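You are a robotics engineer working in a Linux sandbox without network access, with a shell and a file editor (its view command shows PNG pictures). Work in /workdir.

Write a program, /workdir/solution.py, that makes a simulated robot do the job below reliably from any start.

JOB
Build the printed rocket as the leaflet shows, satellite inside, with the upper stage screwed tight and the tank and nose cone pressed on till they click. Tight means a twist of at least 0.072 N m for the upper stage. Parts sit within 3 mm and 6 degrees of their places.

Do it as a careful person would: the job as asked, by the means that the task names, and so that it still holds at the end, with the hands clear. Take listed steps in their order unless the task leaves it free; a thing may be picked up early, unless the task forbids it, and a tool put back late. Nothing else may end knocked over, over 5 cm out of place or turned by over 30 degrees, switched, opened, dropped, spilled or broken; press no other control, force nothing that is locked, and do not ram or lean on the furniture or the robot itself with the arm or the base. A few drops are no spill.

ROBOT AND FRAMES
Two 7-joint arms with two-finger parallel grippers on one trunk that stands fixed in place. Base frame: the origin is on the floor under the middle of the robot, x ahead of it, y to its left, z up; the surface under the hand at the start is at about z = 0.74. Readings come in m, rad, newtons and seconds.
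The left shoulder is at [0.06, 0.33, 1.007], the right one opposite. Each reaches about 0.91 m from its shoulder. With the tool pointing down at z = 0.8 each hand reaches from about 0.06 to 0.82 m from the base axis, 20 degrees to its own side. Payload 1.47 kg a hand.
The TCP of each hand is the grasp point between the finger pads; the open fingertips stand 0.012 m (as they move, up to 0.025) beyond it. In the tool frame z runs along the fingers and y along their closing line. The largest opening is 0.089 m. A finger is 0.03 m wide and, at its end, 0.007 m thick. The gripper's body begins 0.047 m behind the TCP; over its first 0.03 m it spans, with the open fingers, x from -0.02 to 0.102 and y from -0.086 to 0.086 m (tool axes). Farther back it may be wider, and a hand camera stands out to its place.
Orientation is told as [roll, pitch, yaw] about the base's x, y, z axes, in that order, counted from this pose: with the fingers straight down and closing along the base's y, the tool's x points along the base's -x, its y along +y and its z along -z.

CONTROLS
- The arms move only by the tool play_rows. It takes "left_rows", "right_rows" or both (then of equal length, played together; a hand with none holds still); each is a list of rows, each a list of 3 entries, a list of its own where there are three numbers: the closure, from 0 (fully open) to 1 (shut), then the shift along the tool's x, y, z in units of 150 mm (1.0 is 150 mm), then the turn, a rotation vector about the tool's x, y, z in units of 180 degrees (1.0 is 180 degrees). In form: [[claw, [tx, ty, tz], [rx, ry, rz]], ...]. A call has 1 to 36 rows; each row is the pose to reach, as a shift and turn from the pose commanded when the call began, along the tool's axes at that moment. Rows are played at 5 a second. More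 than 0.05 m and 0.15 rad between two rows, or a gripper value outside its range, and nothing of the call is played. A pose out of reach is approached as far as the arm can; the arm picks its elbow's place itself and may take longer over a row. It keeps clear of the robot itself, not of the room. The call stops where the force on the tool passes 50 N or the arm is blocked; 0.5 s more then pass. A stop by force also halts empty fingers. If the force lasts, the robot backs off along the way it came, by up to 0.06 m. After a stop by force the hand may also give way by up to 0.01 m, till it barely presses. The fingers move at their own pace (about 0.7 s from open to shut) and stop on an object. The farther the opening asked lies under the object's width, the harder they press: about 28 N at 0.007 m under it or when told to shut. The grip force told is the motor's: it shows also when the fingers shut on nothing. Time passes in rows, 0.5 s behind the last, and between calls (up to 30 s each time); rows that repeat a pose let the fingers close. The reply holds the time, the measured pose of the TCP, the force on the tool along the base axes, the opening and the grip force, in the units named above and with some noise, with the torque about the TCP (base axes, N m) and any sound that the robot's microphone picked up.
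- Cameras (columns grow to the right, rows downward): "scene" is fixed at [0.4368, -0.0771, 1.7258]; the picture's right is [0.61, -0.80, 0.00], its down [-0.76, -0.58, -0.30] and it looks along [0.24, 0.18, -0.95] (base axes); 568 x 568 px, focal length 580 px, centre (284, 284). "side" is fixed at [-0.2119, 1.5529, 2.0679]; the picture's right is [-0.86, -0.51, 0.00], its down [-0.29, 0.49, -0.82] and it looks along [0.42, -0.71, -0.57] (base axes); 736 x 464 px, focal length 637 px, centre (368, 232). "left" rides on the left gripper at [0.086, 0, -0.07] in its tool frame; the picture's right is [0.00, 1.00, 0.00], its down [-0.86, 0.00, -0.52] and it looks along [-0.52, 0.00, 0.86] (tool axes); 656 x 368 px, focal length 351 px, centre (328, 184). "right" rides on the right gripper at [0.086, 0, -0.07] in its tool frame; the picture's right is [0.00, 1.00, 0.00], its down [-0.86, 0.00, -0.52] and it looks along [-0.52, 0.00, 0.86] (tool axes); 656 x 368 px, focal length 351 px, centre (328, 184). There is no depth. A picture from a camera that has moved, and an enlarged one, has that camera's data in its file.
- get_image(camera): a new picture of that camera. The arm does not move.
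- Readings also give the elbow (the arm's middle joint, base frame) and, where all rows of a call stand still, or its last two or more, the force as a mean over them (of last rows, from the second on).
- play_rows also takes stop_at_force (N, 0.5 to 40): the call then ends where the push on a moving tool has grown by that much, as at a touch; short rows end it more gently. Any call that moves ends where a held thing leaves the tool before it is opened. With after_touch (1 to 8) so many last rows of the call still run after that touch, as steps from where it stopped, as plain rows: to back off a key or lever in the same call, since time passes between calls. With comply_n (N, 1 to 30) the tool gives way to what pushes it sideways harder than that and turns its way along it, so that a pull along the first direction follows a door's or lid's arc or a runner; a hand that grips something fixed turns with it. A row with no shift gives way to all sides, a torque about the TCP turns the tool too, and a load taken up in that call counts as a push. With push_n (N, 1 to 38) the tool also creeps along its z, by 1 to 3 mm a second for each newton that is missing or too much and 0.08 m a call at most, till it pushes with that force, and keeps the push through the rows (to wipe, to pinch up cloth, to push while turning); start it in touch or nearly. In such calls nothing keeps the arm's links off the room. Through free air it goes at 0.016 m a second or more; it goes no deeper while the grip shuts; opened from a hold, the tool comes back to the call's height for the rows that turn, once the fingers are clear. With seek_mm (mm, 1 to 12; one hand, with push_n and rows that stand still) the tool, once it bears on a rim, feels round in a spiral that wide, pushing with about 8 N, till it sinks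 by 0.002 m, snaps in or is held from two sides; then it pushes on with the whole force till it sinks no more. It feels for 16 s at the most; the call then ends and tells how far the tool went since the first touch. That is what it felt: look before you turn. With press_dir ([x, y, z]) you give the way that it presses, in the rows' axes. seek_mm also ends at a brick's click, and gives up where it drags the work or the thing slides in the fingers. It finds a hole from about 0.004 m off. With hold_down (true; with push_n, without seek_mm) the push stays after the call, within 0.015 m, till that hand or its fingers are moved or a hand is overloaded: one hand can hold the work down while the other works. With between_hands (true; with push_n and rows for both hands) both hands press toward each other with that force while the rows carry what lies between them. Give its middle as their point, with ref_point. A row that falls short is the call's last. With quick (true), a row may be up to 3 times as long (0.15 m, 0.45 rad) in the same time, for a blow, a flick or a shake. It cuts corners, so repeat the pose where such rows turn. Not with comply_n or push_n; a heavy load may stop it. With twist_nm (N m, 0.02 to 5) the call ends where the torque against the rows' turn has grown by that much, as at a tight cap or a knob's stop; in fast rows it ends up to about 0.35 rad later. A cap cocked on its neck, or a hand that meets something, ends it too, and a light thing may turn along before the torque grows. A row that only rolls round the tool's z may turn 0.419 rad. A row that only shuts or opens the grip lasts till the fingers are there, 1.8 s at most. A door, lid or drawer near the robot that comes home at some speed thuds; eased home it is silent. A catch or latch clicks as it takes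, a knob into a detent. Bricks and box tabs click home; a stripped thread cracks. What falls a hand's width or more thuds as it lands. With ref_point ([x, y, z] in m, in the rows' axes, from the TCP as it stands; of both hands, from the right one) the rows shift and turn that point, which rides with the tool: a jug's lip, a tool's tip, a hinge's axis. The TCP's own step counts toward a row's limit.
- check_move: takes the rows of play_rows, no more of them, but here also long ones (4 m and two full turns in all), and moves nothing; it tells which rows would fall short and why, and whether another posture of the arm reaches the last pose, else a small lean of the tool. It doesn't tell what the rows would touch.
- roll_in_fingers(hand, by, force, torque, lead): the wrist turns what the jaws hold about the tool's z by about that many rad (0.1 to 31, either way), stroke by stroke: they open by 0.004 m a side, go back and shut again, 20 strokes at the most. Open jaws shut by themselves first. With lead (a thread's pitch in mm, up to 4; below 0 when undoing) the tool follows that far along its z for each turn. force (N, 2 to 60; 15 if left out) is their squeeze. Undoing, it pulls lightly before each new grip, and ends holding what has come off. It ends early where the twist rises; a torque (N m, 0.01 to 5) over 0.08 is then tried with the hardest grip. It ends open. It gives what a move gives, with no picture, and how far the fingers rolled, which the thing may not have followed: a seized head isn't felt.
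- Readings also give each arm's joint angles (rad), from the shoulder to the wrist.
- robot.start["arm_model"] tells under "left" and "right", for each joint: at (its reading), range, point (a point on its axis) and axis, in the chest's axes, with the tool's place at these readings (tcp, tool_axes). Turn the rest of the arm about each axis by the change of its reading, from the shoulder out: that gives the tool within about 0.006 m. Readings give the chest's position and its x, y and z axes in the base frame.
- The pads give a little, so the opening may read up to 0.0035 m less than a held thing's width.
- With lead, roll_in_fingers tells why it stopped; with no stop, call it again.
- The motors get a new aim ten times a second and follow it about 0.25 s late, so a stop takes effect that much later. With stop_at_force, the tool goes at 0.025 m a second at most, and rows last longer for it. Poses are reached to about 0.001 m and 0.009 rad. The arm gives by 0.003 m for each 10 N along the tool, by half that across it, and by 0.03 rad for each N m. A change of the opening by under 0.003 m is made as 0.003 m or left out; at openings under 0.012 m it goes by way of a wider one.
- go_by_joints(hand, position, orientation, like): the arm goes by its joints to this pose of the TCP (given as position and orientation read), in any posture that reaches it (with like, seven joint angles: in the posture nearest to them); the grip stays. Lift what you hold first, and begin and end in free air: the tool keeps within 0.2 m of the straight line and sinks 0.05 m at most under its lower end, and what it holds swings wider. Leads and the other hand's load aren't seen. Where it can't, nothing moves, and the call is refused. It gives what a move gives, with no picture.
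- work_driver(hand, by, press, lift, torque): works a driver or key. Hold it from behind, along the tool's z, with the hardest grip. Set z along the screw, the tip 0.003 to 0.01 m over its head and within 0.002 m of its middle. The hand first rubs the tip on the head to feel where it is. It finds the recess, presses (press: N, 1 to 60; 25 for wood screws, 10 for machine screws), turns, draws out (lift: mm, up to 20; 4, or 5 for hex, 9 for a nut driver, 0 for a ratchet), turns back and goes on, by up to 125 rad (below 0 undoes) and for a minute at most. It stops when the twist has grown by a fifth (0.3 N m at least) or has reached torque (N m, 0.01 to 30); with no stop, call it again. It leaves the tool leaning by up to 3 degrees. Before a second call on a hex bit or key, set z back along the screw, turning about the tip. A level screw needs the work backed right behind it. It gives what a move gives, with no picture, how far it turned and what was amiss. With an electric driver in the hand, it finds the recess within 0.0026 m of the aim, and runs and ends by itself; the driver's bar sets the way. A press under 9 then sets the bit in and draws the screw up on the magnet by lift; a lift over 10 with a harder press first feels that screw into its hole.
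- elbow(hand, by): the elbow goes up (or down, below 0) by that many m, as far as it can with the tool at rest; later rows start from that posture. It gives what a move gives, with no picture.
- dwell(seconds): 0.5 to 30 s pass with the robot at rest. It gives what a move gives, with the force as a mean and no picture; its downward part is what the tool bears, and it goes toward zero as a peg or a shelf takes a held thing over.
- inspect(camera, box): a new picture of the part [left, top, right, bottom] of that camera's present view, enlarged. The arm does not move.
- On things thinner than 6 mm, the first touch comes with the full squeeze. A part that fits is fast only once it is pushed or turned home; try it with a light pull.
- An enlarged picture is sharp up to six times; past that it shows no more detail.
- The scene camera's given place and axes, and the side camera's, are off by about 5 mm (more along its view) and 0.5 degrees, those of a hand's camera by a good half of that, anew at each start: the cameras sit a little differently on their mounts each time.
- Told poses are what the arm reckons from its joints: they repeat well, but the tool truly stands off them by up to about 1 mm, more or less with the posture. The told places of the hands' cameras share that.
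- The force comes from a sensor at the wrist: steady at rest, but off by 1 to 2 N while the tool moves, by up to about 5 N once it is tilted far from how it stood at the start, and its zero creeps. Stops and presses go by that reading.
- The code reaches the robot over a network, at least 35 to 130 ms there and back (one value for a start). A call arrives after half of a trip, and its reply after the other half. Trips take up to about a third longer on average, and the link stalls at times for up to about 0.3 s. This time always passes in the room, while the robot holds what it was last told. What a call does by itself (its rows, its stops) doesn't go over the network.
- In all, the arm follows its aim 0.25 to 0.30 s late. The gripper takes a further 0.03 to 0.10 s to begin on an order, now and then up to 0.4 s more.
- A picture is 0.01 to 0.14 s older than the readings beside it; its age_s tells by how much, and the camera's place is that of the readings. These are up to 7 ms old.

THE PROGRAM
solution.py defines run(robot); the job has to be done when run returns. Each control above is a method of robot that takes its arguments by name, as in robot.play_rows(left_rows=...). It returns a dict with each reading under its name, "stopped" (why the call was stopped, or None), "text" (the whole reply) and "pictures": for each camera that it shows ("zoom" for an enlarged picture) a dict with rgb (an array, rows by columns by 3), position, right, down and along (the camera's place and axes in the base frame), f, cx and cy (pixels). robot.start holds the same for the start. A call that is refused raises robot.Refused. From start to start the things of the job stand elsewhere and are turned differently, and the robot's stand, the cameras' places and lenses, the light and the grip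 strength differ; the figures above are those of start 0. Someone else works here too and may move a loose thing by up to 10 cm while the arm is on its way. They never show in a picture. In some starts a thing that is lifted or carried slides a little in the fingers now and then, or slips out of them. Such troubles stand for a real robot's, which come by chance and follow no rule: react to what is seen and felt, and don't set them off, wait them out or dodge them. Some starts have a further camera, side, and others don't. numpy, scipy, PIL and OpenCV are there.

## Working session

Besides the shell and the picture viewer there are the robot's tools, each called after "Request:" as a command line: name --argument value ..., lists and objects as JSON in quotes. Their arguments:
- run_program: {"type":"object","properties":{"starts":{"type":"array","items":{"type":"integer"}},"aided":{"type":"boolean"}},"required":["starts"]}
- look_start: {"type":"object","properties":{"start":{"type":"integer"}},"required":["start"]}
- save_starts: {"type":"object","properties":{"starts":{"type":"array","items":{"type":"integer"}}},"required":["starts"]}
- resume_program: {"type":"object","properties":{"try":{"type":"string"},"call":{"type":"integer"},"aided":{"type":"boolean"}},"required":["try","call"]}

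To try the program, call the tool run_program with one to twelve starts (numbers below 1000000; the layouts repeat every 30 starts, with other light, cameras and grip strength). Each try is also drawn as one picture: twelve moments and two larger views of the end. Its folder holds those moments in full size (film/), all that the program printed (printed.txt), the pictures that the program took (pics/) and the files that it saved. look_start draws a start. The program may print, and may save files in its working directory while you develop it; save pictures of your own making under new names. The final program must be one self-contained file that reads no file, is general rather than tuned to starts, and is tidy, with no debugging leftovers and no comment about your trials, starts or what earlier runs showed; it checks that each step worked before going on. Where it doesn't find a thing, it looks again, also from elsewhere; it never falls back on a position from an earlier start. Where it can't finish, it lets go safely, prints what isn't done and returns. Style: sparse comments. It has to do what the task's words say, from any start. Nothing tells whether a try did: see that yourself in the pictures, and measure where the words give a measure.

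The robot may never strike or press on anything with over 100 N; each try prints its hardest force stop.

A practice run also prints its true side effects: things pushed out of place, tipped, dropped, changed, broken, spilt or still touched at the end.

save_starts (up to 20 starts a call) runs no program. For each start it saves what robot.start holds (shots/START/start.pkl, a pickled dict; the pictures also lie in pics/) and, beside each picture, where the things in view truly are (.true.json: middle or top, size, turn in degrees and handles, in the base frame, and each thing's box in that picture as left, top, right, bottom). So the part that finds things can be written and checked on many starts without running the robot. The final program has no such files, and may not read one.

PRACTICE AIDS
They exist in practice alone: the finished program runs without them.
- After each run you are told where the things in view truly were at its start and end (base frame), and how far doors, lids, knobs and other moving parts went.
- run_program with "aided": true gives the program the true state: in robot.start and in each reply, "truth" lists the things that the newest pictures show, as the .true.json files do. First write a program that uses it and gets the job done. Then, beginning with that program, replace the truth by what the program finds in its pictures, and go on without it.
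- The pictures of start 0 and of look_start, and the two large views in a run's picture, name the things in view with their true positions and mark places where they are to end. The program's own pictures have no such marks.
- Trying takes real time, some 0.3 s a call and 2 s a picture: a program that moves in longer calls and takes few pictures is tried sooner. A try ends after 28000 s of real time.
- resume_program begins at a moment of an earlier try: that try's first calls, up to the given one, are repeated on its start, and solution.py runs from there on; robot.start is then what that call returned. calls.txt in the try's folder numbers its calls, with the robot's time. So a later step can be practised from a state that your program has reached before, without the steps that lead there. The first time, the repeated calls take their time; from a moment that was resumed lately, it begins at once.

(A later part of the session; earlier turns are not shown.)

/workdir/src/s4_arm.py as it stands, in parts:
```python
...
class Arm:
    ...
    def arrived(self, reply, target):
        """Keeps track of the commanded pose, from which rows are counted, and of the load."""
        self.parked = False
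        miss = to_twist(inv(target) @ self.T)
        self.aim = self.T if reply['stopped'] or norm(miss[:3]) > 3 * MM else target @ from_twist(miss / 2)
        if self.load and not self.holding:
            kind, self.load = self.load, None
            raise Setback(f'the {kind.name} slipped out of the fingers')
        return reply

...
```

```bash
cd /workdir && cat src/s7_hands.py
```

```text
# ---------------------------------------------------------------- taking hold

class Hands(Workplace):
    """Picks, passes and carries. `usable(arm, G, width)` tells whether a grasp will do for what follows."""

    def room_for(self, thing):
        """The space round a thing; after a miss the fingers keep farther from its neighbours."""
        others = [t for t in self.trays + self.things if t is not thing]
        return Space(others, self.back, slack=self.misses % 3 * 2.5 * MM)

    def plan_drag(self, arm, T, width, ways, space):
        """The first of a thing's ways with room for the tool set on it at T, cut short so as not to tow a tray far."""
        for whole in ways:
            way = list(takewhile(lambda step: norm(self.towed + step[:3, 3]) < 0.04, whole))
            if (len(way) >= min(4, len(whole)) and all(space.hand_gaps(step @ T, width)[0] > 1.2 * MM for step in way)
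                    and arm.chain.reaches(T, way[-1] @ T) is not None):
                return way
        return None

    def plan_pick(self, arm, thing, usable):
        """The arm, grasp and hovering posture for a thing; or None. Failing a good grasp, any will do, or a drag."""
        kind, space = thing.kind, self.room_for(thing)
        ways = lru_cache(None)(lambda: list(islice(slides(self.arms, thing, space), 12)))

        def passable(giver, G, width):
            return self.plan_pass(giver, kind, G, width, usable, slack=1 * MM) is not None

        def movable(arm, G, width):
            return self.plan_drag(arm, thing.T @ G, width, ways(), space) is not None

        for poses, test in ((grasp_poses(*kind.holds), usable), (grasp_poses(*kind.passes), passable),
                            (grasp_poses(*kind.holds, *kind.passes, *kind.makeshifts), lambda *grasp: True),
                            *[(list(drag_poses(thing, astride)), movable) for astride in (True, False)]):
            for hand in (arm, self.other(arm)):
                if choice := choose_grasp(hand, thing, poses, space, test):
                    return hand, *choice
        return None

    def pick(self, thing, usable):
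        """Grips a resting thing, after drawing it out of any corner, and lifts it clear; returns the arm."""
        arm, looked = self.nearer_arm(thing.middle), False
        for _ in range(12):
            plan = self.plan_pick(arm, thing, usable)
            if plan is None and (thing.examined or thing.kind is STAND):
                break
            if plan is None:
                self.examine(thing)
                continue
            arm, grasp, q = plan
            distance, angle = apart(arm.chain.forward(q)[0], arm.T)
            if not looked or distance > 11 * MM or angle > 15 * DEG:
                self.park(self.other(arm))
                arm.set_width(grasp.opening)
                self.travel(arm, q)
                looked = self.look_closely(arm, thing)
            elif grasp.hold.point is None:
                self.drag(arm, thing, grasp)
                looked = False
            else:
                self.lose(thing)
                self.grip(arm, thing, grasp)
                return self.lift(arm)
        thing.examined = False
        raise Setback(f'found no way to take the {thing.kind.name}')

    def look_closely(self, arm, thing):
        """Measures a thing from the hovering pose; tells whether that did, or the hand went to look from elsewhere."""
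        view, others = arm.look(), self.around(thing)
        if thing.examined:
            thing.T = fit(view, thing.mesh, thing.T, (1.5, 1.5, 0.7, 1, 1, 1), others=others)
            sure = agreement(view, thing.mesh, thing.T, others).mean() > 0.4
        else:
            sure = self.refind(view, thing, 30 * MM, 0.7 if arm.calibrated else 4.0)
            sure &= thing.kind is STAND or thing.quality > (0.55 if thing.tilt < 0.1 or thing.kind is not FIN else 0.68)
        if sure:
            self.look_round(view, thing)
        elif thing.kind is STAND:
            self.lose(thing)
            raise Setback('the stand is no longer where it was')
        else:
            self.examine(thing)
        return sure

    def come_in(self, arm, target, force):
        """Moves along the fingers from the hovering pose, feeling for anything in the way; returns that pose."""
        hover = target @ shift(z=apply(inv(target), arm.T[:3, 3])[2])
        if apart(hover, arm.T)[0] > 2 * MM or apart(hover, arm.T)[1] > 2 * DEG:
            arm.glide(hover)
        arm.glide(target, step=force * MM, stop_at_force=force)
        return hover

    def drag(self, arm, thing, grasp):
        start, width, space = thing.T @ grasp.G, grasp.hold.width * MM, self.room_for(thing)
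        way = self.plan_drag(arm, start, width, slides(self.arms, thing, space), space)
        arm.set_width(width)
        self.come_in(arm, start @ shift(z=10 * MM), 3)
        arm.follow([step @ arm.aim for step in way], push_n=5, press_dir=list(-arm.T[2, :3]))
        arm.glide(arm.T @ shift(z=-0.06))
        thing.T, thing.examined, view = way[-1] @ thing.T, False, arm.look()
        self.follow_trays(view, thing, way[::-2])
        if not self.refind(view, thing, 0.03, turns=swivels(30, 10)):
            self.examine(thing)

    def grip(self, arm, thing, grasp):
        target = thing.T @ grasp.G
        if abs(arm.width - grasp.opening) > 3 * MM:
            arm.set_width(grasp.opening)
        hover = self.come_in(arm, target, 5)
        if apply(inv(target), arm.T[:3, 3])[2] > -3 * MM:
            arm.set_width(grasp.hold.shut * MM)
            if -min(4.5, 0.7 * grasp.hold.width) < arm.width / MM - grasp.hold.width < 1.5:
                off_centre = apply(inv(arm.T) @ thing.T, np.array(grasp.hold.point) * MM)[1]
                arm.load, arm.grip_width, self.misses = thing.kind, arm.width, 0
                arm.grasp = inv(thing.T) @ arm.T @ shift(y=off_centre)
                return
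            arm.set_width(grasp.opening)
        arm.glide(hover)
        self.misses += 1
        raise Setback(f'missed the {thing.kind.name}')

    def lift(self, arm):
        held, space = arm.held, self.space(arm)
        clear = (h for h in np.arange(0.02, 0.09, 0.01) if space.load_gap(held.mesh, shift(z=h) @ held.T) > 12 * MM)
        if arm.rise(next(clear, 0.09), step=5 * MM, stop_at_force=30 if held.kind is STAND else 8)['stopped']:
            self.release(arm)
            raise Setback(f'the {held.kind.name} is stuck')
        return arm

    def release(self, arm):
        arm.load = None
        if arm.width < arm.grip_width + 8 * MM:
            arm.set_width(arm.grip_width + 12 * MM)
        arm.glide(arm.aim @ shift(z=-0.05))

    def measure_load(self, arm, view):
        """Finds how the load sits in the fingers, where it may have slid, swung or rolled."""
        held, pinch = arm.held, arm.T @ shift(z=fingertip(arm.width) - 5 * MM)
        others = self.around(held)

        def slid(xs, zs, pitches):
            return [pinch @ shift(x * MM, 0, z * MM) @ turn(EY, pitch * DEG) @ inv(pinch) @ held.T
                    for x, z, pitch in product(xs, zs, pitches)]

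        def better(best, guesses, spread=(5, 0.5, 5, 1, 8, 3), reach=2.5 * MM, penalty=0.05):
            poses = [fit(view, held.mesh, guess, spread, pinch[:3, :3], others, reach) for guess in guesses]
            return max([best] + [(agreement(view, held.mesh, T, others).mean() - penalty, T) for T in poses],
                       key=lambda pair: pair[0])

        best = better((0, held.T), [held.T], (0.4, 0.4, 0.4, 0.5, 1, 1), 1.5 * MM, 0)
        best = better(best, slid((0, -3, 3), (0, 3.5), (0, -6, 6)))
        if best[0] < 0.6:
            best = better(best, slid((0, -7, 7), (0, 7, 12), (0, -14, 14, -28, 28)))
        if held.kind in (TANK, BOOSTER):
            best = better(best, [best_spin(view, held.kind, T, others) for T in (best[1], held.T)])
        quality, T = best
        if quality < 0.4:
            raise Setback(f'cannot see how the {held.kind.name} sits in the fingers')
        if not held.kind.period:
            T = pose(T[:3, 3]) @ swing(held.T[:3, 2], T[:3, 2]) @ pose(axes=held.T[:3, :3])
        arm.grasp = inv(T) @ arm.T
        return quality

    # ------------------------------------------------------------ from hand to hand

    def plan_pass(self, giver, kind, G, width, usable, slack=0.0):
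        """A posture in which a part held with grasp G points its top at the other hand, or None."""
        taker, side = self.other(giver), giver.chain.side
        room = Space(self.trays + self.things, self.back)
        half = angle_between(G[:3, 2], -EZ) / 2
        tool = max((turn(EX, -side * half) @ turn(EZ, a * DEG) @ DOWN for a in range(0, 360, 30)),
                   key=lambda T: 0.02 * T[0, 0] - side * (T @ inv(G))[1, 2])
        spots = [(0.16, 0, 0.14), (0.16, 0, 0.19), (0.11, 0, 0.26), (0, 0, 0.33)]
        for spot, lean in product(spots, (20, 0)):
            T = pose(self.site + spot) @ turn(EY, -lean * DEG) @ tool
            thing, q = Thing(kind, T @ inv(G)), giver.chain.reaches(T, T @ shift(z=-0.05))
            if q is None or min(room.gap(giver, q, width), room.load_gap(kind.mesh, thing.T)) < 0.025:
                continue
            space = Space(room.things, self.back, [apply(T, gripper_points(round(width / MM)))], slack)
            if choose_grasp(taker, thing, grasp_poses(*kind.holds), space, usable, -thing.T[:3, 2]):
                return q
        return None

    def start_over(self, arm):
        kind = arm.load
        self.put_aside(arm)
        raise Setback(f'the {kind.name} has to be taken anew')

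    def pass_over(self, giver, usable):
        """Lets the other hand take the load by its top; returns that arm."""
        taker, kind = self.other(giver), giver.load
        self.measure_load(giver, giver.look(giver.held.middle, 0.05))
        q = self.plan_pass(giver, kind, giver.grasp, giver.grip_width, usable)
        if q is None:
            self.start_over(giver)
        self.travel(giver, q)
        self.measure_load(giver, giver.look(giver.held.middle, 0.05))
        thing, holds = giver.held, grasp_poses(*kind.holds)
        for looks in range(4):
            choice = choose_grasp(taker, thing, holds, self.space(taker, thing), usable, -thing.T[:3, 2])
            if choice is None:
                self.park(taker)
                self.start_over(giver)
            grasp, q = choice
            distance, angle = apart(taker.chain.forward(q)[0], taker.T)
            if looks and distance < 15 * MM and angle < 15 * DEG:
                break
            taker.set_width(grasp.opening)
            self.travel(taker, q)
            view, fingers = taker.look(), [(finger_mesh(round(giver.width / MM)), giver.T)]
            thing.T = fit(view, kind.mesh, thing.T, (2, 2, 2, 2, 2, 4), others=fingers)
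            if kind is TANK:
                spun = best_spin(view, kind, thing.T, fingers)
                thing.T = fit(view, kind.mesh, spun, (1, 1, 1, 1, 1, 4), others=fingers)
            giver.grasp = inv(thing.T) @ giver.T
        self.grip(taker, thing, grasp)
        self.release(giver)
        self.park(giver)
        return taker

    # ------------------------------------------------------------ carrying

    def reachable_places(self, arm, G, width, places, hover, space):
        """Those places where the hand has room, each with its cost and the posture that hovers over it."""
        for place in places:
            T = place @ G
            gap, height = space.hand_gaps(T, width + 12 * MM)
            q = arm.chain.reaches(place @ hover @ G, T) if gap > 1 * MM and height > -1.5 * MM else None
            if q is not None:
                cost = np.abs(q - arm.joints).max() + 3 * abs(q[2]) + 3 * ramp(abs(q[6]), 2.2, 3) + 20 * MM / gap
                yield cost, place, q

    def carry(self, arm, places, hover):
        """Lets the load hover over the most convenient of several places; returns that place."""
        self.park(self.other(arm))
        options = list(self.reachable_places(arm, arm.grasp, arm.grip_width, places, hover, self.space(arm)))
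        if not options:
            raise Setback(f'cannot reach a place for the {arm.load.name}')
        _, place, q = min(options, key=lambda option: option[0])
        self.travel(arm, q)
        return place

    def set_down(self, arm, points, yaws=range(0, 360, 30)):
        """Sets the load down on the first free one of several points.

        It is set upright if it is held so, else as it hangs; a fin that hangs on edge is leaned, to lie down.
        """
        kind, space = arm.load, self.space(arm)
        lean = turn(EX, 30 * DEG * (arm.grip_width < 0.01))
        rest = np.eye(4) if arm.grasp[2, 2] < -0.7 else lean @ DOWN @ inv(arm.grasp)
        free = [p for p in points if space.tree.query(p + EZ * 0.015)[0] > kind.mesh.radius + 0.015]
        places = [set_on(p, kind.mesh, turn(EZ, yaw * DEG) @ rest) for p in free[:1] for yaw in yaws]
        places = [shift(z=max(0, -space.hand_gaps(T @ arm.grasp, arm.grip_width)[1])) @ T for T in places]
        place = self.carry(arm, places, pose(0.02 * rest[2, :3]))
        arm.glide(shift(z=-8 * MM) @ place @ arm.grasp, step=2 * MM, stop_at_force=8 if kind is STAND else 3)
        thing = arm.held
        self.release(arm)
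        return thing

    def put_aside(self, arm):
        points = [self.site + (x, arm.chain.side * y, 0) for y, x in product((0.2, 0.28, 0.36), (0, -0.06))]
        thing = self.set_down(arm, points)
        if thing.kind is STAND:
            self.rocket = thing
        else:
            self.loose.append(thing)
```

```bash
cd /workdir && cat src/s8_job.py src/s9_run.py; cat dev/xp.py; cat dev/t_ph.py; cat dev/off.py dev/lib.py
```

```text
# ---------------------------------------------------------------- the job

TIGHT = 0.072
TRIES = 12


class Job(Hands):
    def __init__(self, robot):
        super().__init__(robot)
        self.seat, self.fastened, self.rocket_moved, self.attempt = None, False, False, 0

    # ------------------------------------------------------------ the stand

    def prepare(self):
        self.survey()
        self.locate_stand()
        if norm(self.rocket.T[:3, 3] - self.site) > 0.05 or self.rocket.tilt > 3 * DEG:
            self.draw_stand_near()
        for arm in sorted(self.arms, key=lambda arm: arm.parked):
            if not arm.calibrated:
                self.calibrate(arm)
        self.park_both()
        seen = Thing(STAND, self.rocket.T)
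        if self.refind(self.scene(self.scene(), seen.middle, 0.15), seen, 0.04, level=4):
            self.correct_scene(self.rocket.middle - seen.middle)

    def correct_scene(self, error):
        """Shifts the scene camera, and all that it has found, by its error as seen on the stand."""
        if norm(error) < 0.04:
            error = error * (1, 1, 0)
            self.scene_offset += error
            self.back += error[0]
            for thing in self.trays + self.loose:
                thing.T = pose(error) @ thing.T

    def locate_stand(self):
        """Measures the stand with a hand's camera, after searching for it if the scene camera saw none."""
        for y, x in product((0, 0.2, -0.2), (0.2, 0)):
            views = self.views_of(self.site + (x, y, 0), 0.35)
            while self.rocket is None and (view := next(views, None)):
                self.rocket = next(iter(detect(view, {STAND: 1}, (0.25, self.back, -0.55, 0.55))), None)
        if self.rocket is None:
            raise Setback('found no stand')
        rough = self.rocket.middle
        if not any(self.refind(view, self.rocket, 0.045, 4) or self.refind(view, self.rocket, 0.045, 4, LEANS)
                   for view in self.views_of(rough, 0.22, 1)):
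            self.lose(self.rocket)
            raise Setback('the stand is no longer where it was')
        self.correct_scene(self.rocket.middle - rough)

    def draw_stand_near(self):
        """Sets the stand where both hands reach it from above, turned so that the wrist can face every slot."""
        arm = self.pick(self.rocket, lambda arm, G, width: True)
        yaw = bearing(self.site - self.arms[0].chain.shoulder) / DEG
        points = [self.site + (x, y, 0) for x, y in product((0, -0.04), (0, 0.04, -0.04, 0.08, -0.08))]
        self.rocket = self.set_down(arm, points, (yaw - 90, yaw + 90))

    def calibrate(self, arm):
        """Finds where the hand's camera really sits, by looking at the stand from three sides."""
        self.park(self.other(arm))
        views, sightings = [], []
        top = self.rocket.T[:3, 3] + EZ * 0.135
        outward = bearing(top - arm.chain.shoulder) + np.pi
        postures = [next(arm.chain.postures(pose(top) @ turn(EZ, outward + a) @ DOWN)) for a in (-1.75, 0, 1.75)]
        if arm.width < 0.07:
            arm.set_width(OPEN)
        for q in sorted(postures, key=lambda q: -np.sign(arm.joints[6]) * q[6]):
            self.travel(arm, q)
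            views.append(arm.look())
            if not self.refind(views[-1], self.rocket, 0.015, level=5):
                self.lose(self.rocket)
                raise Setback('the stand is no longer where it was')
            sightings.append(self.rocket.T)
        arm.correction, arm.calibrated = mount_error(views, sightings), True
        self.rocket.T = upright(views[-1].T @ arm.correction @ inv(views[-1].T) @ sightings[-1])

    def relocate_rocket(self):
        for arm in self.arms:
            if not arm.parked:
                arm.rise(0.1)
                self.park(arm)
        turns = swivels(44, 4)
        self.refind(self.scene(self.scene(), self.rocket.middle, 0.25), self.rocket, 0.13, 3, turns)
        if not any(self.refind(view, self.rocket, 0.13, 1, turns) for view in self.views_of(self.rocket.middle, 0.32)):
            raise Setback('found no rocket')
        self.rocket_moved = False

    # ------------------------------------------------------------ one part

    def fetch(self, step):
        """Gets the step's part into a hand that can set it in its place; returns the arm."""
        places, space = [self.rocket.T @ seat for seat in step.seats], Space([self.rocket], 9)

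        def usable(arm, G, width):
            return G[2, 2] < -0.7 and any(self.reachable_places(arm, G, width, places, hover_over(step), space))

        arm = next((arm for arm in self.arms if arm.load), None)
        if arm is None:
            if step.kind in self.missing():
                self.search(step.kind)
            parts = sorted((t for t in self.loose if t.kind is step.kind),
                           key=lambda t: (not self.on_rocket(t), t.tilt > 0.2, norm(t.middle - self.rocket.middle)))
            if not parts:
                raise Setback(f'found no {step.kind.name}')
            arm = self.pick(parts[self.attempt // 2 % len(parts)], usable)
        return arm if usable(arm, arm.grasp, arm.grip_width) else self.pass_over(arm, usable)

    def measure_rocket(self, view):
        mesh, others = self.rocket.mesh, self.around(self.rocket)
        T = fit(view, mesh, upright(self.rocket.T), (3, 3, 0.5, 0.15, 0.15, 2), others=others, reach=3 * MM)
        if agreement(view, mesh, T, others).mean() > 0.5:
            self.rocket.T = T
        elif not self.refind(view, self.rocket, 0.015, turns=swivels(12, 4)):
            self.rocket_moved = True
            raise Setback('the rocket is no longer where it was')

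    def sight(self, arm, step):
        """Measures the load and the rocket in one picture, so that the camera's errors cancel."""
        mouth = apply(self.rocket.T @ self.seat, (0, 0, step.entry * MM))
        view = arm.look((arm.held.middle + mouth) / 2, 0.05)
        self.measure_load(arm, view)
        self.measure_rocket(view)

    def height(self, arm):
        """How far the load stands above its seat, in mm."""
        return (inv(self.rocket.T @ self.seat) @ arm.held.T)[2, 3] / MM

    def align(self, arm, offset):
        return arm.glide(self.rocket.T @ self.seat @ offset @ arm.grasp, step=3 * MM, stop_at_force=3)

    def feel_down(self, arm, step, force):
        """Lowers the load toward its place; tells whether it came to bear on something."""
        return bool(arm.rise((step.rest - 6 - self.height(arm)) * MM, step=MM, stop_at_force=force)['stopped'])

    def withdraw(self, arm, step):
        arm.rise((step.clear + 10 - self.height(arm)) * MM, step=4 * MM, stop_at_force=9)

    def insert(self, arm, step):
        """Lowers the load into its place, feeling round for the opening where it bears on the rim."""
        for _ in range(3):
            self.sight(arm, step)
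            if apart(arm.held.T, self.rocket.T @ self.seat)[1] > 4 * DEG:
                self.carry(arm, [self.rocket.T @ self.seat], hover_over(step))
                self.sight(arm, step)
            for height in sorted({step.clear, step.entry}, reverse=True):
                self.align(arm, shift(z=(height + 4) * MM))
            bears = self.feel_down(arm, step, 3)
            if self.height(arm) > max(step.entry - 7, step.rest + 2):
                arm.glide(arm.aim, rest=2, push_n=5, seek_mm=3, press_dir=list(-arm.T[2, :3]))
            if step.rest + 2 < self.height(arm) < step.entry - 7:
                bears = self.feel_down(arm, step, 8)
            if bears and abs(self.height(arm) - step.rest) < 4.5:
                return
            self.withdraw(arm, step)
        raise Setback(f'the {step.kind.name} does not go in')

    def press(self, arm, step):
        """Pushes harder each time until the part clicks, or is fast against a light pull."""
        for force in (14, 21, 28, 35):
            if not arm.clicked:
                arm.rise(-(force * 0.4 + 5) * MM, step=MM, stop_at_force=force)
        if not arm.clicked and not arm.rise(6 * MM, step=0.5 * MM, stop_at_force=4)['stopped']:
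            self.withdraw(arm, step)
            raise Setback(f'the {step.kind.name} does not click')

    def screw(self, arm):
        """Rolls the upper stage down its thread until the twist is twice what tight asks for."""
        arm.load = None
        for _ in range(3):
            reply = arm.call('roll_in_fingers', hand=arm.name, by=5 * np.pi, force=15, torque=2 * TIGHT, lead=3)
            arm.aim, arm.claw = arm.T, 1 - arm.width / OPEN
            if 'twist' in (reply['stopped'] or ''):
                return
        self.release(arm)
        raise Setback('the upper stage does not tighten')

    def see_on_seat(self, view, part, step):
        """Brings a part's pose up to date if a picture shows it in its place, or stuck on the way there."""
        self.measure_rocket(view)
        place, others, seen = self.rocket.T @ self.seat, self.around(part), []
        for height, spread in product(range(0, step.entry + 3, 4), ((0.7, 0.7, 1.5, 1, 1, 2.5), (2, 2, 3, 10, 10, 3))):
            T = fit(view, part.mesh, shift(z=height * MM) @ place, spread, others=others)
            seen.append((agreement(view, part.mesh, T, others).mean() - 0.05 * bool(seen), T))
            if seen[0][0] > 0.65:
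                break
        quality, T = max(seen, key=lambda pair: pair[0])
        if quality > 0.45:
            part.T, part.quality = T, quality
        return quality > 0.45

    def in_place(self, step, arm=None):
        """Looks whether the part sits in its place, from other sides too if it does not seem to."""
        part = Thing(step.kind, self.rocket.T @ self.seat)
        self.loose.append(part)
        try:
            for view in chain([arm.look(part.middle, 0.06)] if arm else [], self.views_of(part.middle, 0.2)):
                if self.see_on_seat(view, part, step) and (self.fastened or not step.rest):
                    error = inv(self.rocket.T @ self.seat) @ part.T
                    distance = norm(apply(error, part.mesh.middle) - part.mesh.middle)
                    if distance < 2.5 * MM and error[2, 2] > np.cos(5 * DEG):
                        part.quality = 0
                        return True
            return False
        finally:
            if not part.quality:
                self.lose(part)

    def mount(self, step):
        if self.rocket_moved:
            self.relocate_rocket()
        if not (self.seat is not None and step.kind in self.missing() and self.in_place(step)):
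            arm = self.fetch(step)
            self.seat, self.fastened, arm.clicked = None, False, False
            place = self.carry(arm, [self.rocket.T @ seat for seat in step.seats], hover_over(step))
            self.seat = inv(self.rocket.T) @ place
            self.insert(arm, step)
            if step.kind is UPPER:
                self.screw(arm)
            elif step.rest:
                self.press(arm, step)
            self.fastened = True
            self.release(arm)
            if not self.in_place(step, arm):
                raise Setback(f'the {step.kind.name} does not sit in its place')
        self.mounted.append((step.kind, self.seat))
        self.rocket.mesh, self.seat = self.rocket.mesh.joined(step.kind.mesh, self.seat), None

    # ------------------------------------------------------------ the whole

    def recover(self, put_down):
        """Backs the hands away from whatever they are close to."""
        self.stale = True
        for arm in self.arms:
            arm.load = arm.load if arm.holding else None
            if not arm.parked and self.space(arm).gap(arm, arm.joints, arm.width) < 5 * MM:
                arm.glide(arm.T @ shift(z=-0.04), step=5 * MM, stop_at_force=9)
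        for arm in self.arms:
            if arm.load and (put_down or arm.load is STAND):
                self.put_aside(arm)

    def persist(self, task, *arguments):
        """Tries a task until it works; a part that fails twice running is put down and taken anew.

        A fit that breaks down on a poor picture counts as a setback, too.
        """
        for attempt in range(TRIES):
            self.attempt = attempt
            try:
                if attempt:
                    self.recover(put_down=attempt % 3 == 2)
                task(*arguments)
                return True
            except (Setback, ValueError, cv2.error) as setback:
                print(f'Setback: {setback}.')
        return False

    def leave(self):
        self.recover(put_down=True)
        self.park_both()
def run(robot):
    job = Job(robot)
    if job.persist(job.prepare):
        all(job.persist(job.mount, step) for step in STEPS)
    job.persist(job.leave)
    left = [step.kind.name for step in STEPS[len(job.mounted):]]
    print(f'Not done: {", ".join(left)}.' if left else 'The rocket is built.')
# stress: lets go of some parts over or beside the rocket
_carry = Job.carry
def carry(self, arm, places, hover):
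    if 'rng' not in _D:
        _D['rng'] = np.random.default_rng(int(abs(arm.robot.start['left_position'][0]) * 1e4) + SEED)
        _D['drop'] = list(_D['rng'].choice(DROPS, NDROP, replace=False))
        log('will drop', _D['drop'])
    rng = _D['rng']
    place = _carry(self, arm, places, hover)
    if arm.load.name in _D['drop'] and norm(place[:2, 3] - self.rocket.T[:2, 3]) < 0.05 and arm.load is not STAND and (arm.load is not FIN or rng.random() < 0.5):
        _D['drop'].remove(arm.load.name)
        off = unit((np.array([0.65, 0.25 * arm.chain.side, 0]) - self.rocket.middle) * (1, 1, 0)) * rng.choice([0.004, 0.008, 0.015, 0.03, 0.05])
        arm.glide(pose(off + EZ * rng.uniform(0, 0.01)) @ arm.aim)
        log('DROP', arm.load.name, f'{norm(off)*1e3:.0f}', show(arm.held.T))
        d = arm.T[:3, :3].T @ np.r_[rng.normal(0, 0.004, 2), 0.006] / 0.15
        arm.claw = 1 - (arm.width + 0.012) / OPEN; arm.load = None
        arm.call('play_rows', **{f'{arm.name}_rows': [[arm.claw, list(d * i), [0, 0, 0]] for i in (1, 2, 3)]}); arm.aim = arm.T
        raise Setback('dropped on purpose')
    return place
Job.carry = carry
_mount2 = Job.mount
def mount(self, step):
    if 'rng' in _D and not self.attempt and _D['rng'].random() < 0.15:
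        top = EZ * self.rocket.mesh.vertices[:, 2].max()
        log('PHANTOM TEST', step.kind.name, self.see_all_round(Thing(step.kind, self.rocket.T @ pose(top - step.kind.mesh.middle))))
    return _mount2(self, step)
Job.mount = mount
TRIES = 7
SEED, NDROP, DROPS = 3, 4, ['tank', 'booster', 'collar', 'upper stage', 'satellite', 'nose cone', 'fin']
from off import *
import re,time
def cases(pat='036'):
  for d in sorted(glob.glob(f'/workdir/runs/{pat}_*')):
    run=os.path.basename(d); L=open(d+'/log.txt',errors='ignore').read().split('\n')
    for i,l in enumerate(L):
        m=re.search(r'EXAMINE ([a-z ]+) ([0-9.]+) \[([0-9, ]+)\] \[(.*?)\] \[(.*?)\]\[(.*?)\]',l)
        if not m: continue
        ids=[int(n) for n in m[3].split(',')]
        e=np.array(m[6].split(),float); p=np.array(m[5].split(),float)*MM; mid=np.array(m[4].split(),float)*MM; kind=KINDS[m[1]]
        T=min((pose(p,Rotation.from_euler(s,e,degrees=True).as_matrix()) for s in ('ZYZ','xyz')),key=lambda T:norm(apply(T,kind.mesh.middle)-mid)+1e-4*(T[2,2]<.99 and abs(e[1])<9))
        f=[f for f in sorted(glob.glob(f'{d}/s[0-9]*.pkl')) if int(f[-7:-4])<=ids[0]][-1]
        f2=[f for f in sorted(glob.glob(f'{d}/s[0-9]*.pkl')) if int(f[-7:-4])>=ids[-1]]
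        ph='PHANTOM' in L[i+1]
        yield run,ids,kind,float(m[2]),T,(f2[0] if ph and f2 else f),ph
if __name__=='__main__':
  tiles=[]
  for run,ids,kind,q,T,f,ph in cases():
    j=job(f); th=Thing(kind,T)
    if norm((th.middle-j.rocket.middle)[:2])>.09: continue
    try: views=[load(run,n) for n in ids]
    except Exception: continue
    o=[(j.rocket.mesh,j.rocket.T)]
    seen=[v.share_seen(th,o) for v in views]
    n=[len(v.outline(kind.mesh,T,45,o)[0])/max(1,len(v.outline(kind.mesh,T,45)[0])) for v in views]
    con=[contrast(v,th,v.stain(kind)) for v in views]
    print(run[4:],ids[0],kind.name[:5],'PH' if ph else '  ',q,np.round((th.middle-j.rocket.T[:3,3])*1e3),round(th.tilt/DEG),'vis',np.round(n,2),'con',np.round(con,2))
    if ph and q>.5:
        v=views[0]; im=overlay(v,[(th.mesh,T)],up=2,others=o); c=(v.project(th.middle)*2).astype(int); tiles.append(np.array(im.crop((c[0]-115,c[1]-115,c[0]+115,c[1]+115))))
  Image.fromarray(np.hstack(tiles)).save('/workdir/v/a.png')
"""restore a saved job state offline"""
from lib import *
import base64, lib
def job(path):
    st = pickle.load(open(path,'rb'))
    class R: pass
    robot=R()
    pics = {n: dict(position=np.zeros(3), right=EX, down=EY, along=EZ, f=f, cx=c[0] + .5, cy=c[1] + .5, rgb=np.zeros((*sz[::-1], 3))) for n, (f, c, sz) in zip(('left', 'right'), st['lens'])}
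    robot.start = {**st['readings'], 'pictures': pics}
    j = Job(robot)
    j.trays = [furnished(Thing(TRAY, T)) for T in st['trays']]; j.loose = [Thing(KINDS[k], T) for k, T in st['loose']]
    j.mounted = [(KINDS[k], T) for k, T in st['mounted']]; j.back, j.scene_offset = st['back'], st['off']
    if st['rocket'] is not None:
        j.rocket = Thing(STAND, st['rocket'])
        for k, T in j.mounted: j.rocket.mesh = j.rocket.mesh.joined(k.mesh, T)
    for a, d in zip(j.arms, st['arms']):
        vars(a).update(d); a.load = a.load and KINDS[a.load]
    return j
import glob,sys,os,pickle
sys.path.insert(0,'/workdir')
for _f in sorted(glob.glob('/workdir/src/s*.py')):
    if os.path.basename(_f)[1]<=os.environ.get('UPTO','9'): exec(compile(open(_f).read(),_f,'exec'))
from mont import mont
from PIL import Image
np.set_printoptions(precision=3,suppress=True,linewidth=200)
def overlay(view,items,up=1,others=(),crop=None):
    im=np.ascontiguousarray((255*np.clip((view.rgb-4)/255*1.2,0,1)**.7).astype('uint8'))
    im=cv2.resize(im,None,fx=up,fy=up,interpolation=cv2.INTER_CUBIC)
    for it in items:
        mesh,T=it[:2]
        pts,n,_=view.outline(mesh,T,45,others)
        if not len(pts): continue
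        px=view.project(apply(T,pts)); slack=max(.7,.25*MM*view.scale(apply(T,mesh.middle)))
        off,clear=view.edges(px,n,slack)
        for p,o,c in zip(px,off,clear):
            cv2.circle(im,tuple(np.round(((p+.5)*up-.5)*16).astype(int)),9,(0,255,0) if abs(o)<slack and c>.2 else (255,0,255),-1,cv2.LINE_AA,4)
        if len(it)>2: cv2.putText(im,it[2],tuple((px.mean(0)*up).astype(int)),0,.4,(0,255,255))
    return Image.fromarray(im)
def rectify(v,T,ax,a,b,res=.1):
    A,B=np.meshgrid(np.arange(*a,res),np.arange(*b,res)); P=np.zeros(A.shape+(3,)); P[...,ax[0]]=A*MM; P[...,ax[1]]=B*MM
    im=cv2.remap(v.rgb,v.project(apply(T,P)).astype(np.float32),None,cv2.INTER_CUBIC); im=np.ascontiguousarray((255*np.clip(im/255.,0,1)**.6).astype('uint8'))
    for x in range(int(a[0]),int(a[1]),5):
        u=int((x-a[0])/res); cv2.line(im,(u,0),(u,1000),(0,120,255),1); cv2.putText(im,str(x),(u,12),0,.35,(255,255,255))
    for x in range(int(b[0]),int(b[1]),5):
        u=int((x-b[0])/res); cv2.line(im,(0,u),(1000,u),(0,120,255),1); cv2.putText(im,str(x),(0,u),0,.35,(255,255,255))
    return Image.fromarray(im)
def show(T):
    return f"{np.round(T[:3,3]*1e3,2)} {np.round(Rotation.from_matrix(T[:3,:3]).as_euler('ZYZ' if T[2,2]<.99 else 'xyz',degrees=True),2)}"
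KINDS={k.name:k for k in [STAND,TRAY,*KIT]} if 'KIT' in globals() else {}
def load(run,n):
    import glob as _g
    d=pickle.load(open(_g.glob(f'/workdir/runs/{run}/v{n:03d}.pkl')[0],'rb'))
    v=View(d['picture'],*d['args'])
    arm=min(d['arms'],key=lambda a:norm(a[0][:3,3]-v.T[:3,3]))
    if norm(arm[0][:3,3]-v.T[:3,3])<.2: v.blockers=[(finger_mesh(round(arm[1]/MM)),arm[0])]
    v.arm=arm; v.things=[Thing(KINDS[k],T) for k,T in d['things']]
    return v
```

```bash
cd /workdir && cp -r src src_bak7 && cat dev/tail.py && cat dev/ed.py && cat sm.sh
```

```text
# ---- debug tail
import pickle, time, functools, os
from PIL import Image
np.set_printoptions(precision=2, suppress=True, linewidth=220)
_D = dict(n=0, t=0.0, v=0, view=None, job=None)
def show(T):
    return f"{np.round(T[:3,3]*1e3,1)}{np.round(Rotation.from_matrix(T[:3,:3]).as_euler('ZYZ' if abs(T[2,2])<.97 else 'xyz',degrees=True),1)}"
def log(*a): print(f"[{_D['n']} {_D['t']:.0f}s]", *a, file=open('log.txt', 'a'))
def trace(*a): print(f"[{_D['n']}]", *a, file=open('trace.txt', 'a'))
def overlay(view, items, others=()):
    im = np.ascontiguousarray((255*np.clip((view.rgb-4)/255*1.2,0,1)**.7).astype('uint8'))
    for it in items:
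        mesh, T = it[:2]
        pts, n, _ = view.outline(mesh, T, 35, others)
        if not len(pts): continue
        px = view.project(apply(T, pts)); slack = max(.7, .25*MM*view.scale(apply(T, mesh.middle)))
        off, clear = view.edges(px, n, slack)
        for p, o, c in zip(px, off, clear):
            cv2.circle(im, tuple(np.round(p*16).astype(int)), 7, (0,255,0) if abs(o)<slack and c>.2 else (255,0,255), -1, cv2.LINE_AA, 4)
        if len(it) > 2: cv2.putText(im, it[2], tuple(px.mean(0).astype(int)), 0, .4, (0,255,255))
    return im
def note(view, items, others=()):
    if not hasattr(view, 'items'): view.items = []
    view.items += items
    Image.fromarray(overlay(view, view.items, others)).save(f'o{view.id:03d}.png')
_call = Arm.call
def call(self, control, **k):
    r = _call(self, control, **k)
    _D['n'] += 1
    _D['t'] = r.get('time', _D['t'])
    extra = [l for l in r['text'].split('\n') if l.strip() and not l.startswith(('time', 'left_', 'right_', 'chest')) and 'joints allow' not in l]
    if control not in ('get_image', 'inspect'):
        o = {a: b for a, b in k.items() if 'rows' not in a and a not in ('position', 'orientation', 'like', 'hand')}
        extra = [e for e in extra if e != r['stopped']]
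        line = f"    {_D['n']} {_D['t']:.1f} {self.name[0]} {control[:4]} {o or ''} {show(self.T @ DOWN)} w{self.width*1e3:.1f} F{self.reading('ft_force')} q{self.joints} {(r['stopped'] or '')[:90]} {extra or ''}"
        open('trace.txt', 'a').write(line + '\n')
        if (extra and not any('first touch' in e for e in extra)) or (r['stopped'] and 'as much as was asked' not in r['stopped'] and 'sank and bears' not in r['stopped']): log('   ', control, (r['stopped'] or '')[:150], str(extra)[:300])
    return r
Arm.call = call
_vinit = View.__init__
def vinit(self, picture, *a, **k):
    _vinit(self, picture, *a, **k)
    self.id = _D['n']; _D['view'] = self
    j = _D['job']
    if j: pickle.dump(dict(picture=dict(picture), args=a[:1], arms=[(x.T, x.width, x.load and x.load.name, x.grasp) for x in j.arms], things=[(t.kind.name, t.T) for t in j.trays + j.things], mounted=[(k.name, T) for k, T in j.mounted]), open(f'v{self.id:03d}.pkl', 'wb'))
View.__init__ = vinit
_jinit = Job.__init__
def jinit(self, robot):
    _jinit(self, robot); _D['job'] = self
Job.__init__ = jinit
_identify, _detect = identify, detect
def identify(view, kind, *a):
    r = _identify(view, kind, *a); _D.setdefault('sc', []).append(f'{kind.name[:3]}{r[0]:.2f}'); return r
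def detect(view, *a):
    t = time.process_time(); _D['sc'] = []; r = _detect(view, *a)
    log('detect', f'{time.process_time()-t:.1f}s', *[f'{x.kind.name[:3]}{x.quality:.2f}' for x in r]); open('trace.txt', 'a').write(' '.join(_D['sc']) + '\n')
    for x in r: open('trace.txt', 'a').write(f'      {x.kind.name} {x.quality:.2f} {np.round(x.middle*1e3,1)} {show(x.T)}\n')
    note(view, [(x.mesh, x.T, x.kind.name[:3]) for x in r]); return r
_refind = Job.refind
def refind(self, view, thing, *a, **k):
    m, T = thing.middle, thing.T
    r = _refind(self, view, thing, *a, **k)
    trace('refind', thing.kind.name, r and f'{thing.quality:.2f} moved {(thing.middle-m)*1e3} {apart(T,thing.T)[1]/DEG:.1f} {show(thing.T)}')
    if not r: log('refind failed', thing.kind.name)
    note(view, [(thing.mesh, thing.T)], self.around(thing)); return r
Job.refind = refind
_ml = Job.measure_load
def measure_load(self, arm, view, *a, **k):
    G = arm.grasp; r = _ml(self, arm, view, *a, **k); d = to_twist(inv(arm.grasp) @ G)
    trace('load', arm.load.name, f'{r:.2f}', 'slid', (apply(inv(arm.grasp), arm.load.mesh.middle) - apply(inv(G), arm.load.mesh.middle))*1e3, d[3:]/DEG)
    note(view, [(arm.held.mesh, arm.held.T)], self.around(arm.held)); return r
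Job.measure_load = measure_load
_me = mount_error
def mount_error(*a):
    r = _me(*a); t = to_twist(r); log('mount', t[:3]*1e3, t[3:]/DEG, *[show(v.T @ r @ inv(v.T) @ T) for v, T in zip(*a)]); return r

KINDS = {k.name: k for k in [STAND, TRAY, *KIT]}
def save(j, **more):
    st = dict(n=_D['n'], t=_D['t'], trays=[t.T for t in j.trays], loose=[(t.kind.name, t.T) for t in j.loose], rocket=j.rocket and j.rocket.T,
              mounted=[(k.name, T) for k, T in j.mounted], back=j.back, off=j.scene_offset, more=more, extra={k: getattr(j, k) for k in ('site', 'stale', 'seat', 'fastened', 'rocket_moved')}, readings={k: v for k, v in j.arms[0].readings.items() if k not in ('pictures', 'truth')},
              arms=[{k: (v.name if k == 'load' and v else v) for k, v in vars(a).items() if k not in ('robot', 'readings', 'chain', 'lens')} for a in j.arms],
              lens=[(a.lens.f, a.lens.centre, a.lens.size) for a in j.arms])
    pickle.dump(st, open(f"s{_D['n']:03d}.pkl", 'wb'))
def restore(robot):
    import base64
    st = pickle.loads(base64.b64decode(STATE))
    pics = {n: dict(position=np.zeros(3), right=EX, down=EY, along=EZ, f=f, cx=c[0] + .5, cy=c[1] + .5, rgb=np.zeros((*sz[::-1], 3))) for n, (f, c, sz) in zip(('left', 'right'), st['lens'])}
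    robot.start = {**st['readings'], 'pictures': pics}
    j = Job(robot); _D['n'], _D['t'] = st['n'], st['t']
    j.trays = [furnished(Thing(TRAY, T)) for T in st['trays']]; j.loose = [Thing(KINDS[k], T) for k, T in st['loose']]
    j.mounted = [(KINDS[k], T) for k, T in st['mounted']]; j.back, j.scene_offset = st['back'], st['off']
    if st['rocket'] is not None:
        j.rocket = Thing(STAND, st['rocket'])
        for k, T in j.mounted: j.rocket.mesh = j.rocket.mesh.joined(k.mesh, T)
    for a, d in zip(j.arms, st['arms']):
        vars(a).update(d); a.load = a.load and KINDS[a.load]
    vars(j).update(st.get('extra', {}))
    return j, st['more']
_mr = Job.measure_rocket
def measure_rocket(self, view):
    T = self.rocket.T
    try: _mr(self, view)
    finally:
        o = self.around(self.rocket)
        trace('rocket', f'{agreement(view, self.rocket.mesh, self.rocket.T, o).mean():.2f}', 'moved', show(inv(T) @ self.rocket.T))
        note(view, [(self.rocket.mesh, self.rocket.T)], o + [(self.rocket.mesh, self.rocket.T)])
Job.measure_rocket = measure_rocket
_sos = Job.see_on_seat
def see_on_seat(self, view, part, step):
    r = _sos(self, view, part, step)
    e = inv(self.rocket.T @ self.seat) @ part.T
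    log('seat', part.kind.name, r, f'{part.quality:.2f}', (apply(e, part.mesh.middle) - part.mesh.middle) * 1e3, f'{angle_between(e[:3,2],EZ)/DEG:.1f}')
    note(view, [(part.mesh, part.T)], self.around(part) + [(self.rocket.mesh, self.rocket.T), (part.mesh, part.T)]); return r
Job.see_on_seat = see_on_seat
_fd = Job.feel_down
def feel_down(self, arm, step, force):
    trace('before', show(inv(self.rocket.T @ self.seat) @ arm.held.T))
    r = _fd(self, arm, step, force)
    trace('felt', r, show(inv(self.rocket.T @ self.seat) @ arm.held.T), 'F', arm.reading('ft_force'))
    _D.setdefault('h', []).append(round(self.height(arm), 1)); return r
Job.feel_down = feel_down
_mount = Job.mount
def mount(self, step):
    save(self); _D['h'] = []
    _mount(self, step)
    log('MOUNTED', step.kind.name, *_D['h'])
Job.mount = mount
_po = Job.pass_over
def pass_over(self, giver, usable):
    save(self); r = _po(self, giver, usable); log('passed', r.load.name, show(r.grasp)); return r
Job.pass_over = pass_over
_grip = Job.grip
def grip(self, arm, thing, grasp):
    trace('grip', thing.kind.name, show(thing.T), 'G', show(grasp.G), f'{grasp.opening*1e3:.0f}')
    if self.other(arm).load and _D['view']: note(_D['view'], [(thing.mesh, thing.T)])
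    _grip(self, arm, thing, grasp)
Job.grip = grip
_sinit = Setback.__init__
def sinit(self, *a): _sinit(self, *a); log('!!', str(a[0])[:200])
Setback.__init__ = sinit

_cs = Job.correct_scene
def correct_scene(self, e): log('scene error', e*1e3); _cs(self, e)
Job.correct_scene = correct_scene
_ins = Job.insert
def insert(self, arm, step):
    _ins(self, arm, step); _D['h'].append(f'-> {self.height(arm):.1f}')
Job.insert = insert
_pfas = pose_from_all_sides
def pose_from_all_sides(views, thing, neighbours, others):
    T, q = _pfas(views, thing, neighbours, others)
    log('EXAMINE', thing.kind.name, f'{q:.2f}', [v.id for v in views], np.round(apply(T, thing.mesh.middle) * 1e3, 1), show(T))
    for v in views: note(v, [(thing.mesh, T)], others)
    return T, q
_drag = Job.drag
def drag(self, arm, thing, grasp):
    save(self); T = thing.T; m = thing.mesh.middle
    _drag(self, arm, thing, grasp)
    log('DRAG', thing.kind.name, f'tilt {angle_between((T @ grasp.G)[:3, 2], -EZ)/DEG:.0f} got', (thing.middle - apply(T, m)) * 1e3, f'{apart(T, thing.T)[1]/DEG:.0f}')
Job.drag = drag
def sub(f,a,b):
    f='/workdir/src/'+f if not f.startswith('/') else f
    s=open(f).read(); assert s.count(a)==1,(f,a,s.count(a)); open(f,'w').write(s.replace(a,b))
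#!/bin/bash
# sm.sh RUNPREFIX : compact summary of runs
for d in /workdir/runs/$1*; do echo "== $(basename $d): $(grep -c snap $d/log.txt) snaps, $(grep -o 'fingers rolled: [0-9.]*' $d/log.txt | tr '\n' ' ')"
grep MOUNTED $d/log.txt | sed 's/.*MOUNTED //; s/^\(...\)[a-z ]*/\1 /; s/ -> / >/' | tr '\n' '|'; echo
grep -E '!!|refind failed|left the tool|stopped in|DRAG|EXAMINE' $d/log.txt | grep -v -e snap -e purpose | cut -c1-130; done
```

```bash
cd /workdir/dev && python3 - <<'E'
import re
s=open('t_ph.py').read()
s=s.replace("f=[f for f in sorted(glob.glob(f'{d}/s[0-9]*.pkl')) if int(f[-7:-4])<=ids[0]][-1]","fs=sorted(glob.glob(f'{d}/s[0-9]*.pkl'),key=lambda f:int(os.path.basename(f)[1:-4])); num=lambda f:int(os.path.basename(f)[1:-4])\n        f=([f for f in fs if num(f)<=ids[0]] or fs[:1])[-1]")
s=s.replace("f2=[f for f in sorted(glob.glob(f'{d}/s[0-9]*.pkl')) if int(f[-7:-4])>=ids[-1]]","f2=[f for f in fs if num(f)>=ids[-1]]")
open('t_ph.py','w').write(s)
E
rm -f ../v/a.png; time python3 t_ph.py
```

```text
start12 120 fin PH 0.58 [-0. 33. 57.] 83 vis [0.72 0.73 0.74] con [0.55 0.57 0.63]
start12 154 tank PH 0.18 [ 3.  4. 60.] 150 vis [0.82 0.77 0.9 ] con [0.   0.02 0.  ]
start12 359 nose  PH 0.6 [  1.  -2. 174.] 4 vis [0.55 0.4  0.41] con [-0.  0.  0.]
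start15 76 fin    0.41 [ 1. 32. 57.] 79 vis [0.41 0.73 0.71] con [0.14 0.49 0.47]
start15 86 fin    0.73 [-42.  31.  23.] 138 vis [1.   1.   0.72] con [0.81 0.94 0.61]
start15 124 fin PH 0.44 [-0. 33. 58.] 80 vis [0.61 0.75 0.79] con [0.38 0.53 0.59]
start15 214 boost    0.3 [ -6.  -5. 126.] 151 vis [0.8  0.65 0.46] con [-0.19 -0.24 -0.24]
start15 229 boost    0.25 [ -7. -11. 125.] 146 vis [0.87 0.84 0.52] con [-0.16 -0.23 -0.26]
start15 335 colla PH 0.75 [  1.  -0. 128.] 180 vis [0.88 0.89 0.86] con [-0.03 -0.08 -0.01]
start15 381 upper    0.36 [  1.   2. 122.] 147 vis [0.16 0.15 0.18] con [-0.25 -0.12 -0.28]
start15 455 upper    0.3 [ -2.   1. 125.] 149 vis [0.37 0.34 0.32] con [-0.1  -0.08 -0.26]
start15 529 upper    0.45 [ -3.   1. 129.] 148 vis [0.4  0.62 0.46] con [-0.35 -0.24 -0.35]
start15 602 upper    0.45 [ -3.   0. 130.] 146 vis [0.44 0.51 0.5 ] con [-0.4  -0.27 -0.36]
start15 609 upper    0.58 [ -1.   0. 126.] 178 vis [0.39 0.39 0.39] con [-0.3  -0.25 -0.35]
start15 615 upper    0.54 [ -1.   0. 126.] 178 vis [0.4  0.39 0.39] con [-0.36 -0.23 -0.31]
start18 152 boost    0.17 [ 21.   2. 132.] 101 vis [0.87 0.89 0.76] con [-0.06 -0.11 -0.04]
start18 174 boost    0.14 [-10. -58.  57.] 164 vis [0.74 0.94 1.  ] con [-0.    0.07 -0.07]
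start18 192 boost    0.21 [ 20.  -2. 134.] 41 vis [0.81 1.   0.87] con [-0.12 -0.09 -0.07]
start18 293 colla PH 0.7 [ -0.   0. 128.] 180 vis [0.89 0.89 0.89] con [-0.03 -0.09 -0.03]
start18 322 colla    0.65 [  8.  -8. 156.] 50 vis [1. 1. 1.] con [0.59 0.59 0.58]
start18 337 colla    0.19 [ 16. -13. 145.] 89 vis [0.98 0.97 0.96] con [-0.07 -0.07 -0.03]
start18 404 upper    0.45 [ -1.  -3. 130.] 143 vis [0.44 0.47 0.46] con [-0.18 -0.17 -0.11]
start18 480 upper    0.72 [  1.   0. 126.] 179 vis [0.4  0.39 0.4 ] con [-0.28 -0.23 -0.15]
start18 486 upper    0.77 [  0.   0. 126.] 179 vis [0.39 0.4  0.4 ] con [-0.16 -0.26 -0.29]
start18 492 upper    0.66 [  0.   0. 126.] 179 vis [0.4  0.4  0.39] con [-0.29 -0.26 -0.17]
start18 498 upper    0.79 [  0.   0. 126.] 179 vis [0.39 0.39 0.38] con [-0.17 -0.26 -0.3 ]
start18 504 upper    0.79 [  0.   0. 126.] 179 vis [0.38 0.39 0.39] con [-0.29 -0.25 -0.17]
start2 69 fin    0.36 [14. 26. 60.] 120 vis [0.49 0.83 0.88] con [0.23 0.31 0.26]
start2 293 upper    0.69 [  0.   0. 126.] 178 vis [0.4 0.4 0.4] con [-0.32 -0.27 -0.31]
start2 299 upper    0.63 [  0.   0. 126.] 178 vis [0.4  0.39 0.39] con [-0.34 -0.29 -0.35]
start2 305 upper    0.73 [  0.   0. 126.] 178 vis [0.39 0.39 0.4 ] con [-0.35 -0.29 -0.34]
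start2 311 upper    0.54 [  0.   0. 126.] 178 vis [0.4  0.39 0.39] con [-0.33 -0.29 -0.34]
start2 317 upper    0.67 [  0.   0. 126.] 178 vis [0.39 0.39 0.4 ] con [-0.35 -0.3  -0.34]
start2 323 upper    0.74 [  0.   0. 126.] 178 vis [0.4  0.39 0.39] con [-0.34 -0.3  -0.34]
start21 36 fin PH 0.25 [-12.   1.  76.] 80 vis [0.56 0.55 0.65] con [0. 0. 0.]
start21 57 fin    0.35 [  3. -10.  52.] 60 vis [0.29 0.35 0.41] con [0. 0. 0.]
start21 114 fin PH 0.47 [-5. 16. 60.] 97 vis [0.45 0.31 0.22] con [0.34 0.09 0.09]
start21 295 colla    0.7 [ 12.  12. 154.] 52 vis [1. 1. 1.] con [0.58 0.66 0.76]
start21 304 colla    0.71 [ 12.  12. 154.] 53 vis [1. 1. 1.] con [0.78 0.66 0.63]
start21 318 colla    0.19 [ 40.   8. 127.] 90 vis [0.91 0.94 1.  ] con [ 0.05 -0.12  0.05]
start21 430 satel    0.87 [  0.  -0. 181.] 1 vis [0.49 0.5  0.5 ] con [0. 0. 0.]
start21 436 satel    0.89 [  0.  -0. 181.] 2 vis [0.5  0.47 0.48] con [0. 0. 0.]
start21 442 satel    0.9 [  1.  -0. 181.] 2 vis [0.48 0.48 0.5 ] con [0. 0. 0.]
start21 448 satel    0.9 [  1.  -0. 181.] 2 vis [0.5  0.48 0.48] con [0. 0. 0.]
start21 454 satel    0.9 [  1.  -0. 181.] 2 vis [0.48 0.49 0.49] con [0. 0. 0.]
start21 460 satel    0.92 [  1.  -0. 181.] 2 vis [0.49 0.49 0.49] con [0. 0. 0.]
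start25 84 fin PH 0.53 [-4. 30. 43.] 135 vis [0.56 0.39 0.35] con [0.73 0.45 0.17]
start25 108 fin PH 0.57 [ 0. 33. 56.] 86 vis [0.72 0.71 0.72] con [0.55 0.58 0.64]
start28 165 boost PH 0.36 [ -6. -10. 124.] 157 vis [0.48 0.6  0.42] con [-0.03  0.04 -0.1 ]
start28 214 colla    0.67 [  2.  -2. 158.] 21 vis [1. 1. 1.] con [0.77 0.72 0.71]
start28 220 colla    0.63 [  2.  -2. 158.] 21 vis [1. 1. 1.] con [0.71 0.73 0.75]
start28 226 colla    0.66 [  2.  -2. 158.] 21 vis [1. 1. 1.] con [0.75 0.77 0.71]
start28 232 colla    0.65 [  2.  -2. 158.] 21 vis [1. 1. 1.] con [0.72 0.73 0.75]
start28 238 colla    0.63 [  2.  -2. 158.] 21 vis [1. 1. 1.] con [0.75 0.76 0.71]
start28 244 colla    0.63 [  2.  -2. 158.] 21 vis [1. 1. 1.] con [0.71 0.73 0.75]
start3 289 upper    0.71 [  1.  -1. 172.] 0 vis [1. 1. 1.] con [-0.06 -0.18  0.19]
start3 316 upper    0.73 [ -0.  -2. 172.] 0 vis [1. 1. 1.] con [-0.07 -0.18  0.19]
start3 343 upper    0.73 [ -2.  -6. 172.] 0 vis [1. 1. 1.] con [-0.05 -0.18  0.19]
start3 370 upper    0.7 [  0.  -4. 172.] 0 vis [1. 1. 1.] con [-0.04 -0.18  0.21]
start3 397 upper    0.74 [ -1.  -7. 172.] 0 vis [1. 1. 1.] con [-0.05 -0.17  0.22]
start3 424 upper    0.72 [  1.  -5. 172.] 0 vis [1. 1. 1.] con [-0.03 -0.17  0.2 ]
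start5 50 fin PH 0.46 [-3. -5. 52.] 85 vis [0.48 0.41 0.2 ] con [ 0.    0.   -0.06]
start5 146 boost    0.15 [ 10. -14. 151.] 161 vis [0.67 0.75 0.86] con [0.03 0.   0.  ]
start5 184 boost    0.26 [ -7. -12. 124.] 149 vis [0.4  0.84 0.89] con [-0.21 -0.1  -0.05]
start5 282 boost PH 0.3 [  8.  10. 128.] 142 vis [0.56 0.78 0.78] con [-0.09 -0.04 -0.08]
start5 409 satel    0.95 [  1.   1. 180.] 2 vis [0.25 0.32 0.41] con [0. 0. 0.]
start5 415 satel    0.93 [  1.   1. 180.] 3 vis [0.44 0.34 0.26] con [0. 0. 0.]
start5 421 satel    0.93 [  1.   1. 180.] 3 vis [0.28 0.33 0.42] con [0. 0. 0.]
start5 427 satel    0.95 [  1.   1. 180.] 3 vis [0.43 0.34 0.26] con [0. 0. 0.]
start5 433 satel    0.93 [  1.   1. 180.] 3 vis [0.27 0.33 0.41] con [0. 0. 0.]
start5 439 satel    0.95 [  1.   1. 180.] 4 vis [0.41 0.34 0.26] con [0. 0. 0.]
real	0m21.107s
user	0m25.904s
sys	0m0.392s
```

```bash
cd /workdir/runs && for d in 02[4-7]_* 035_*; do if [ -f $d/log.txt ]; then s=$(grep -h 'slipped' $d/log.txt | sed 's/ !! the / /; s/ slipped out of the fingers//' | tr '\n' ' '); [ -n "$s" ] && echo "$d: $s"; fi; done; ls -d 02[4-7]_* 035_* | wc -l
```

```text
026_start10: [63 128s] fin 
026_start7: [74 139s] fin 
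026_start9: [72 148s] fin 
027_start13: [54 114s] fin 
027_start19: [172 348s] collar 
36
```

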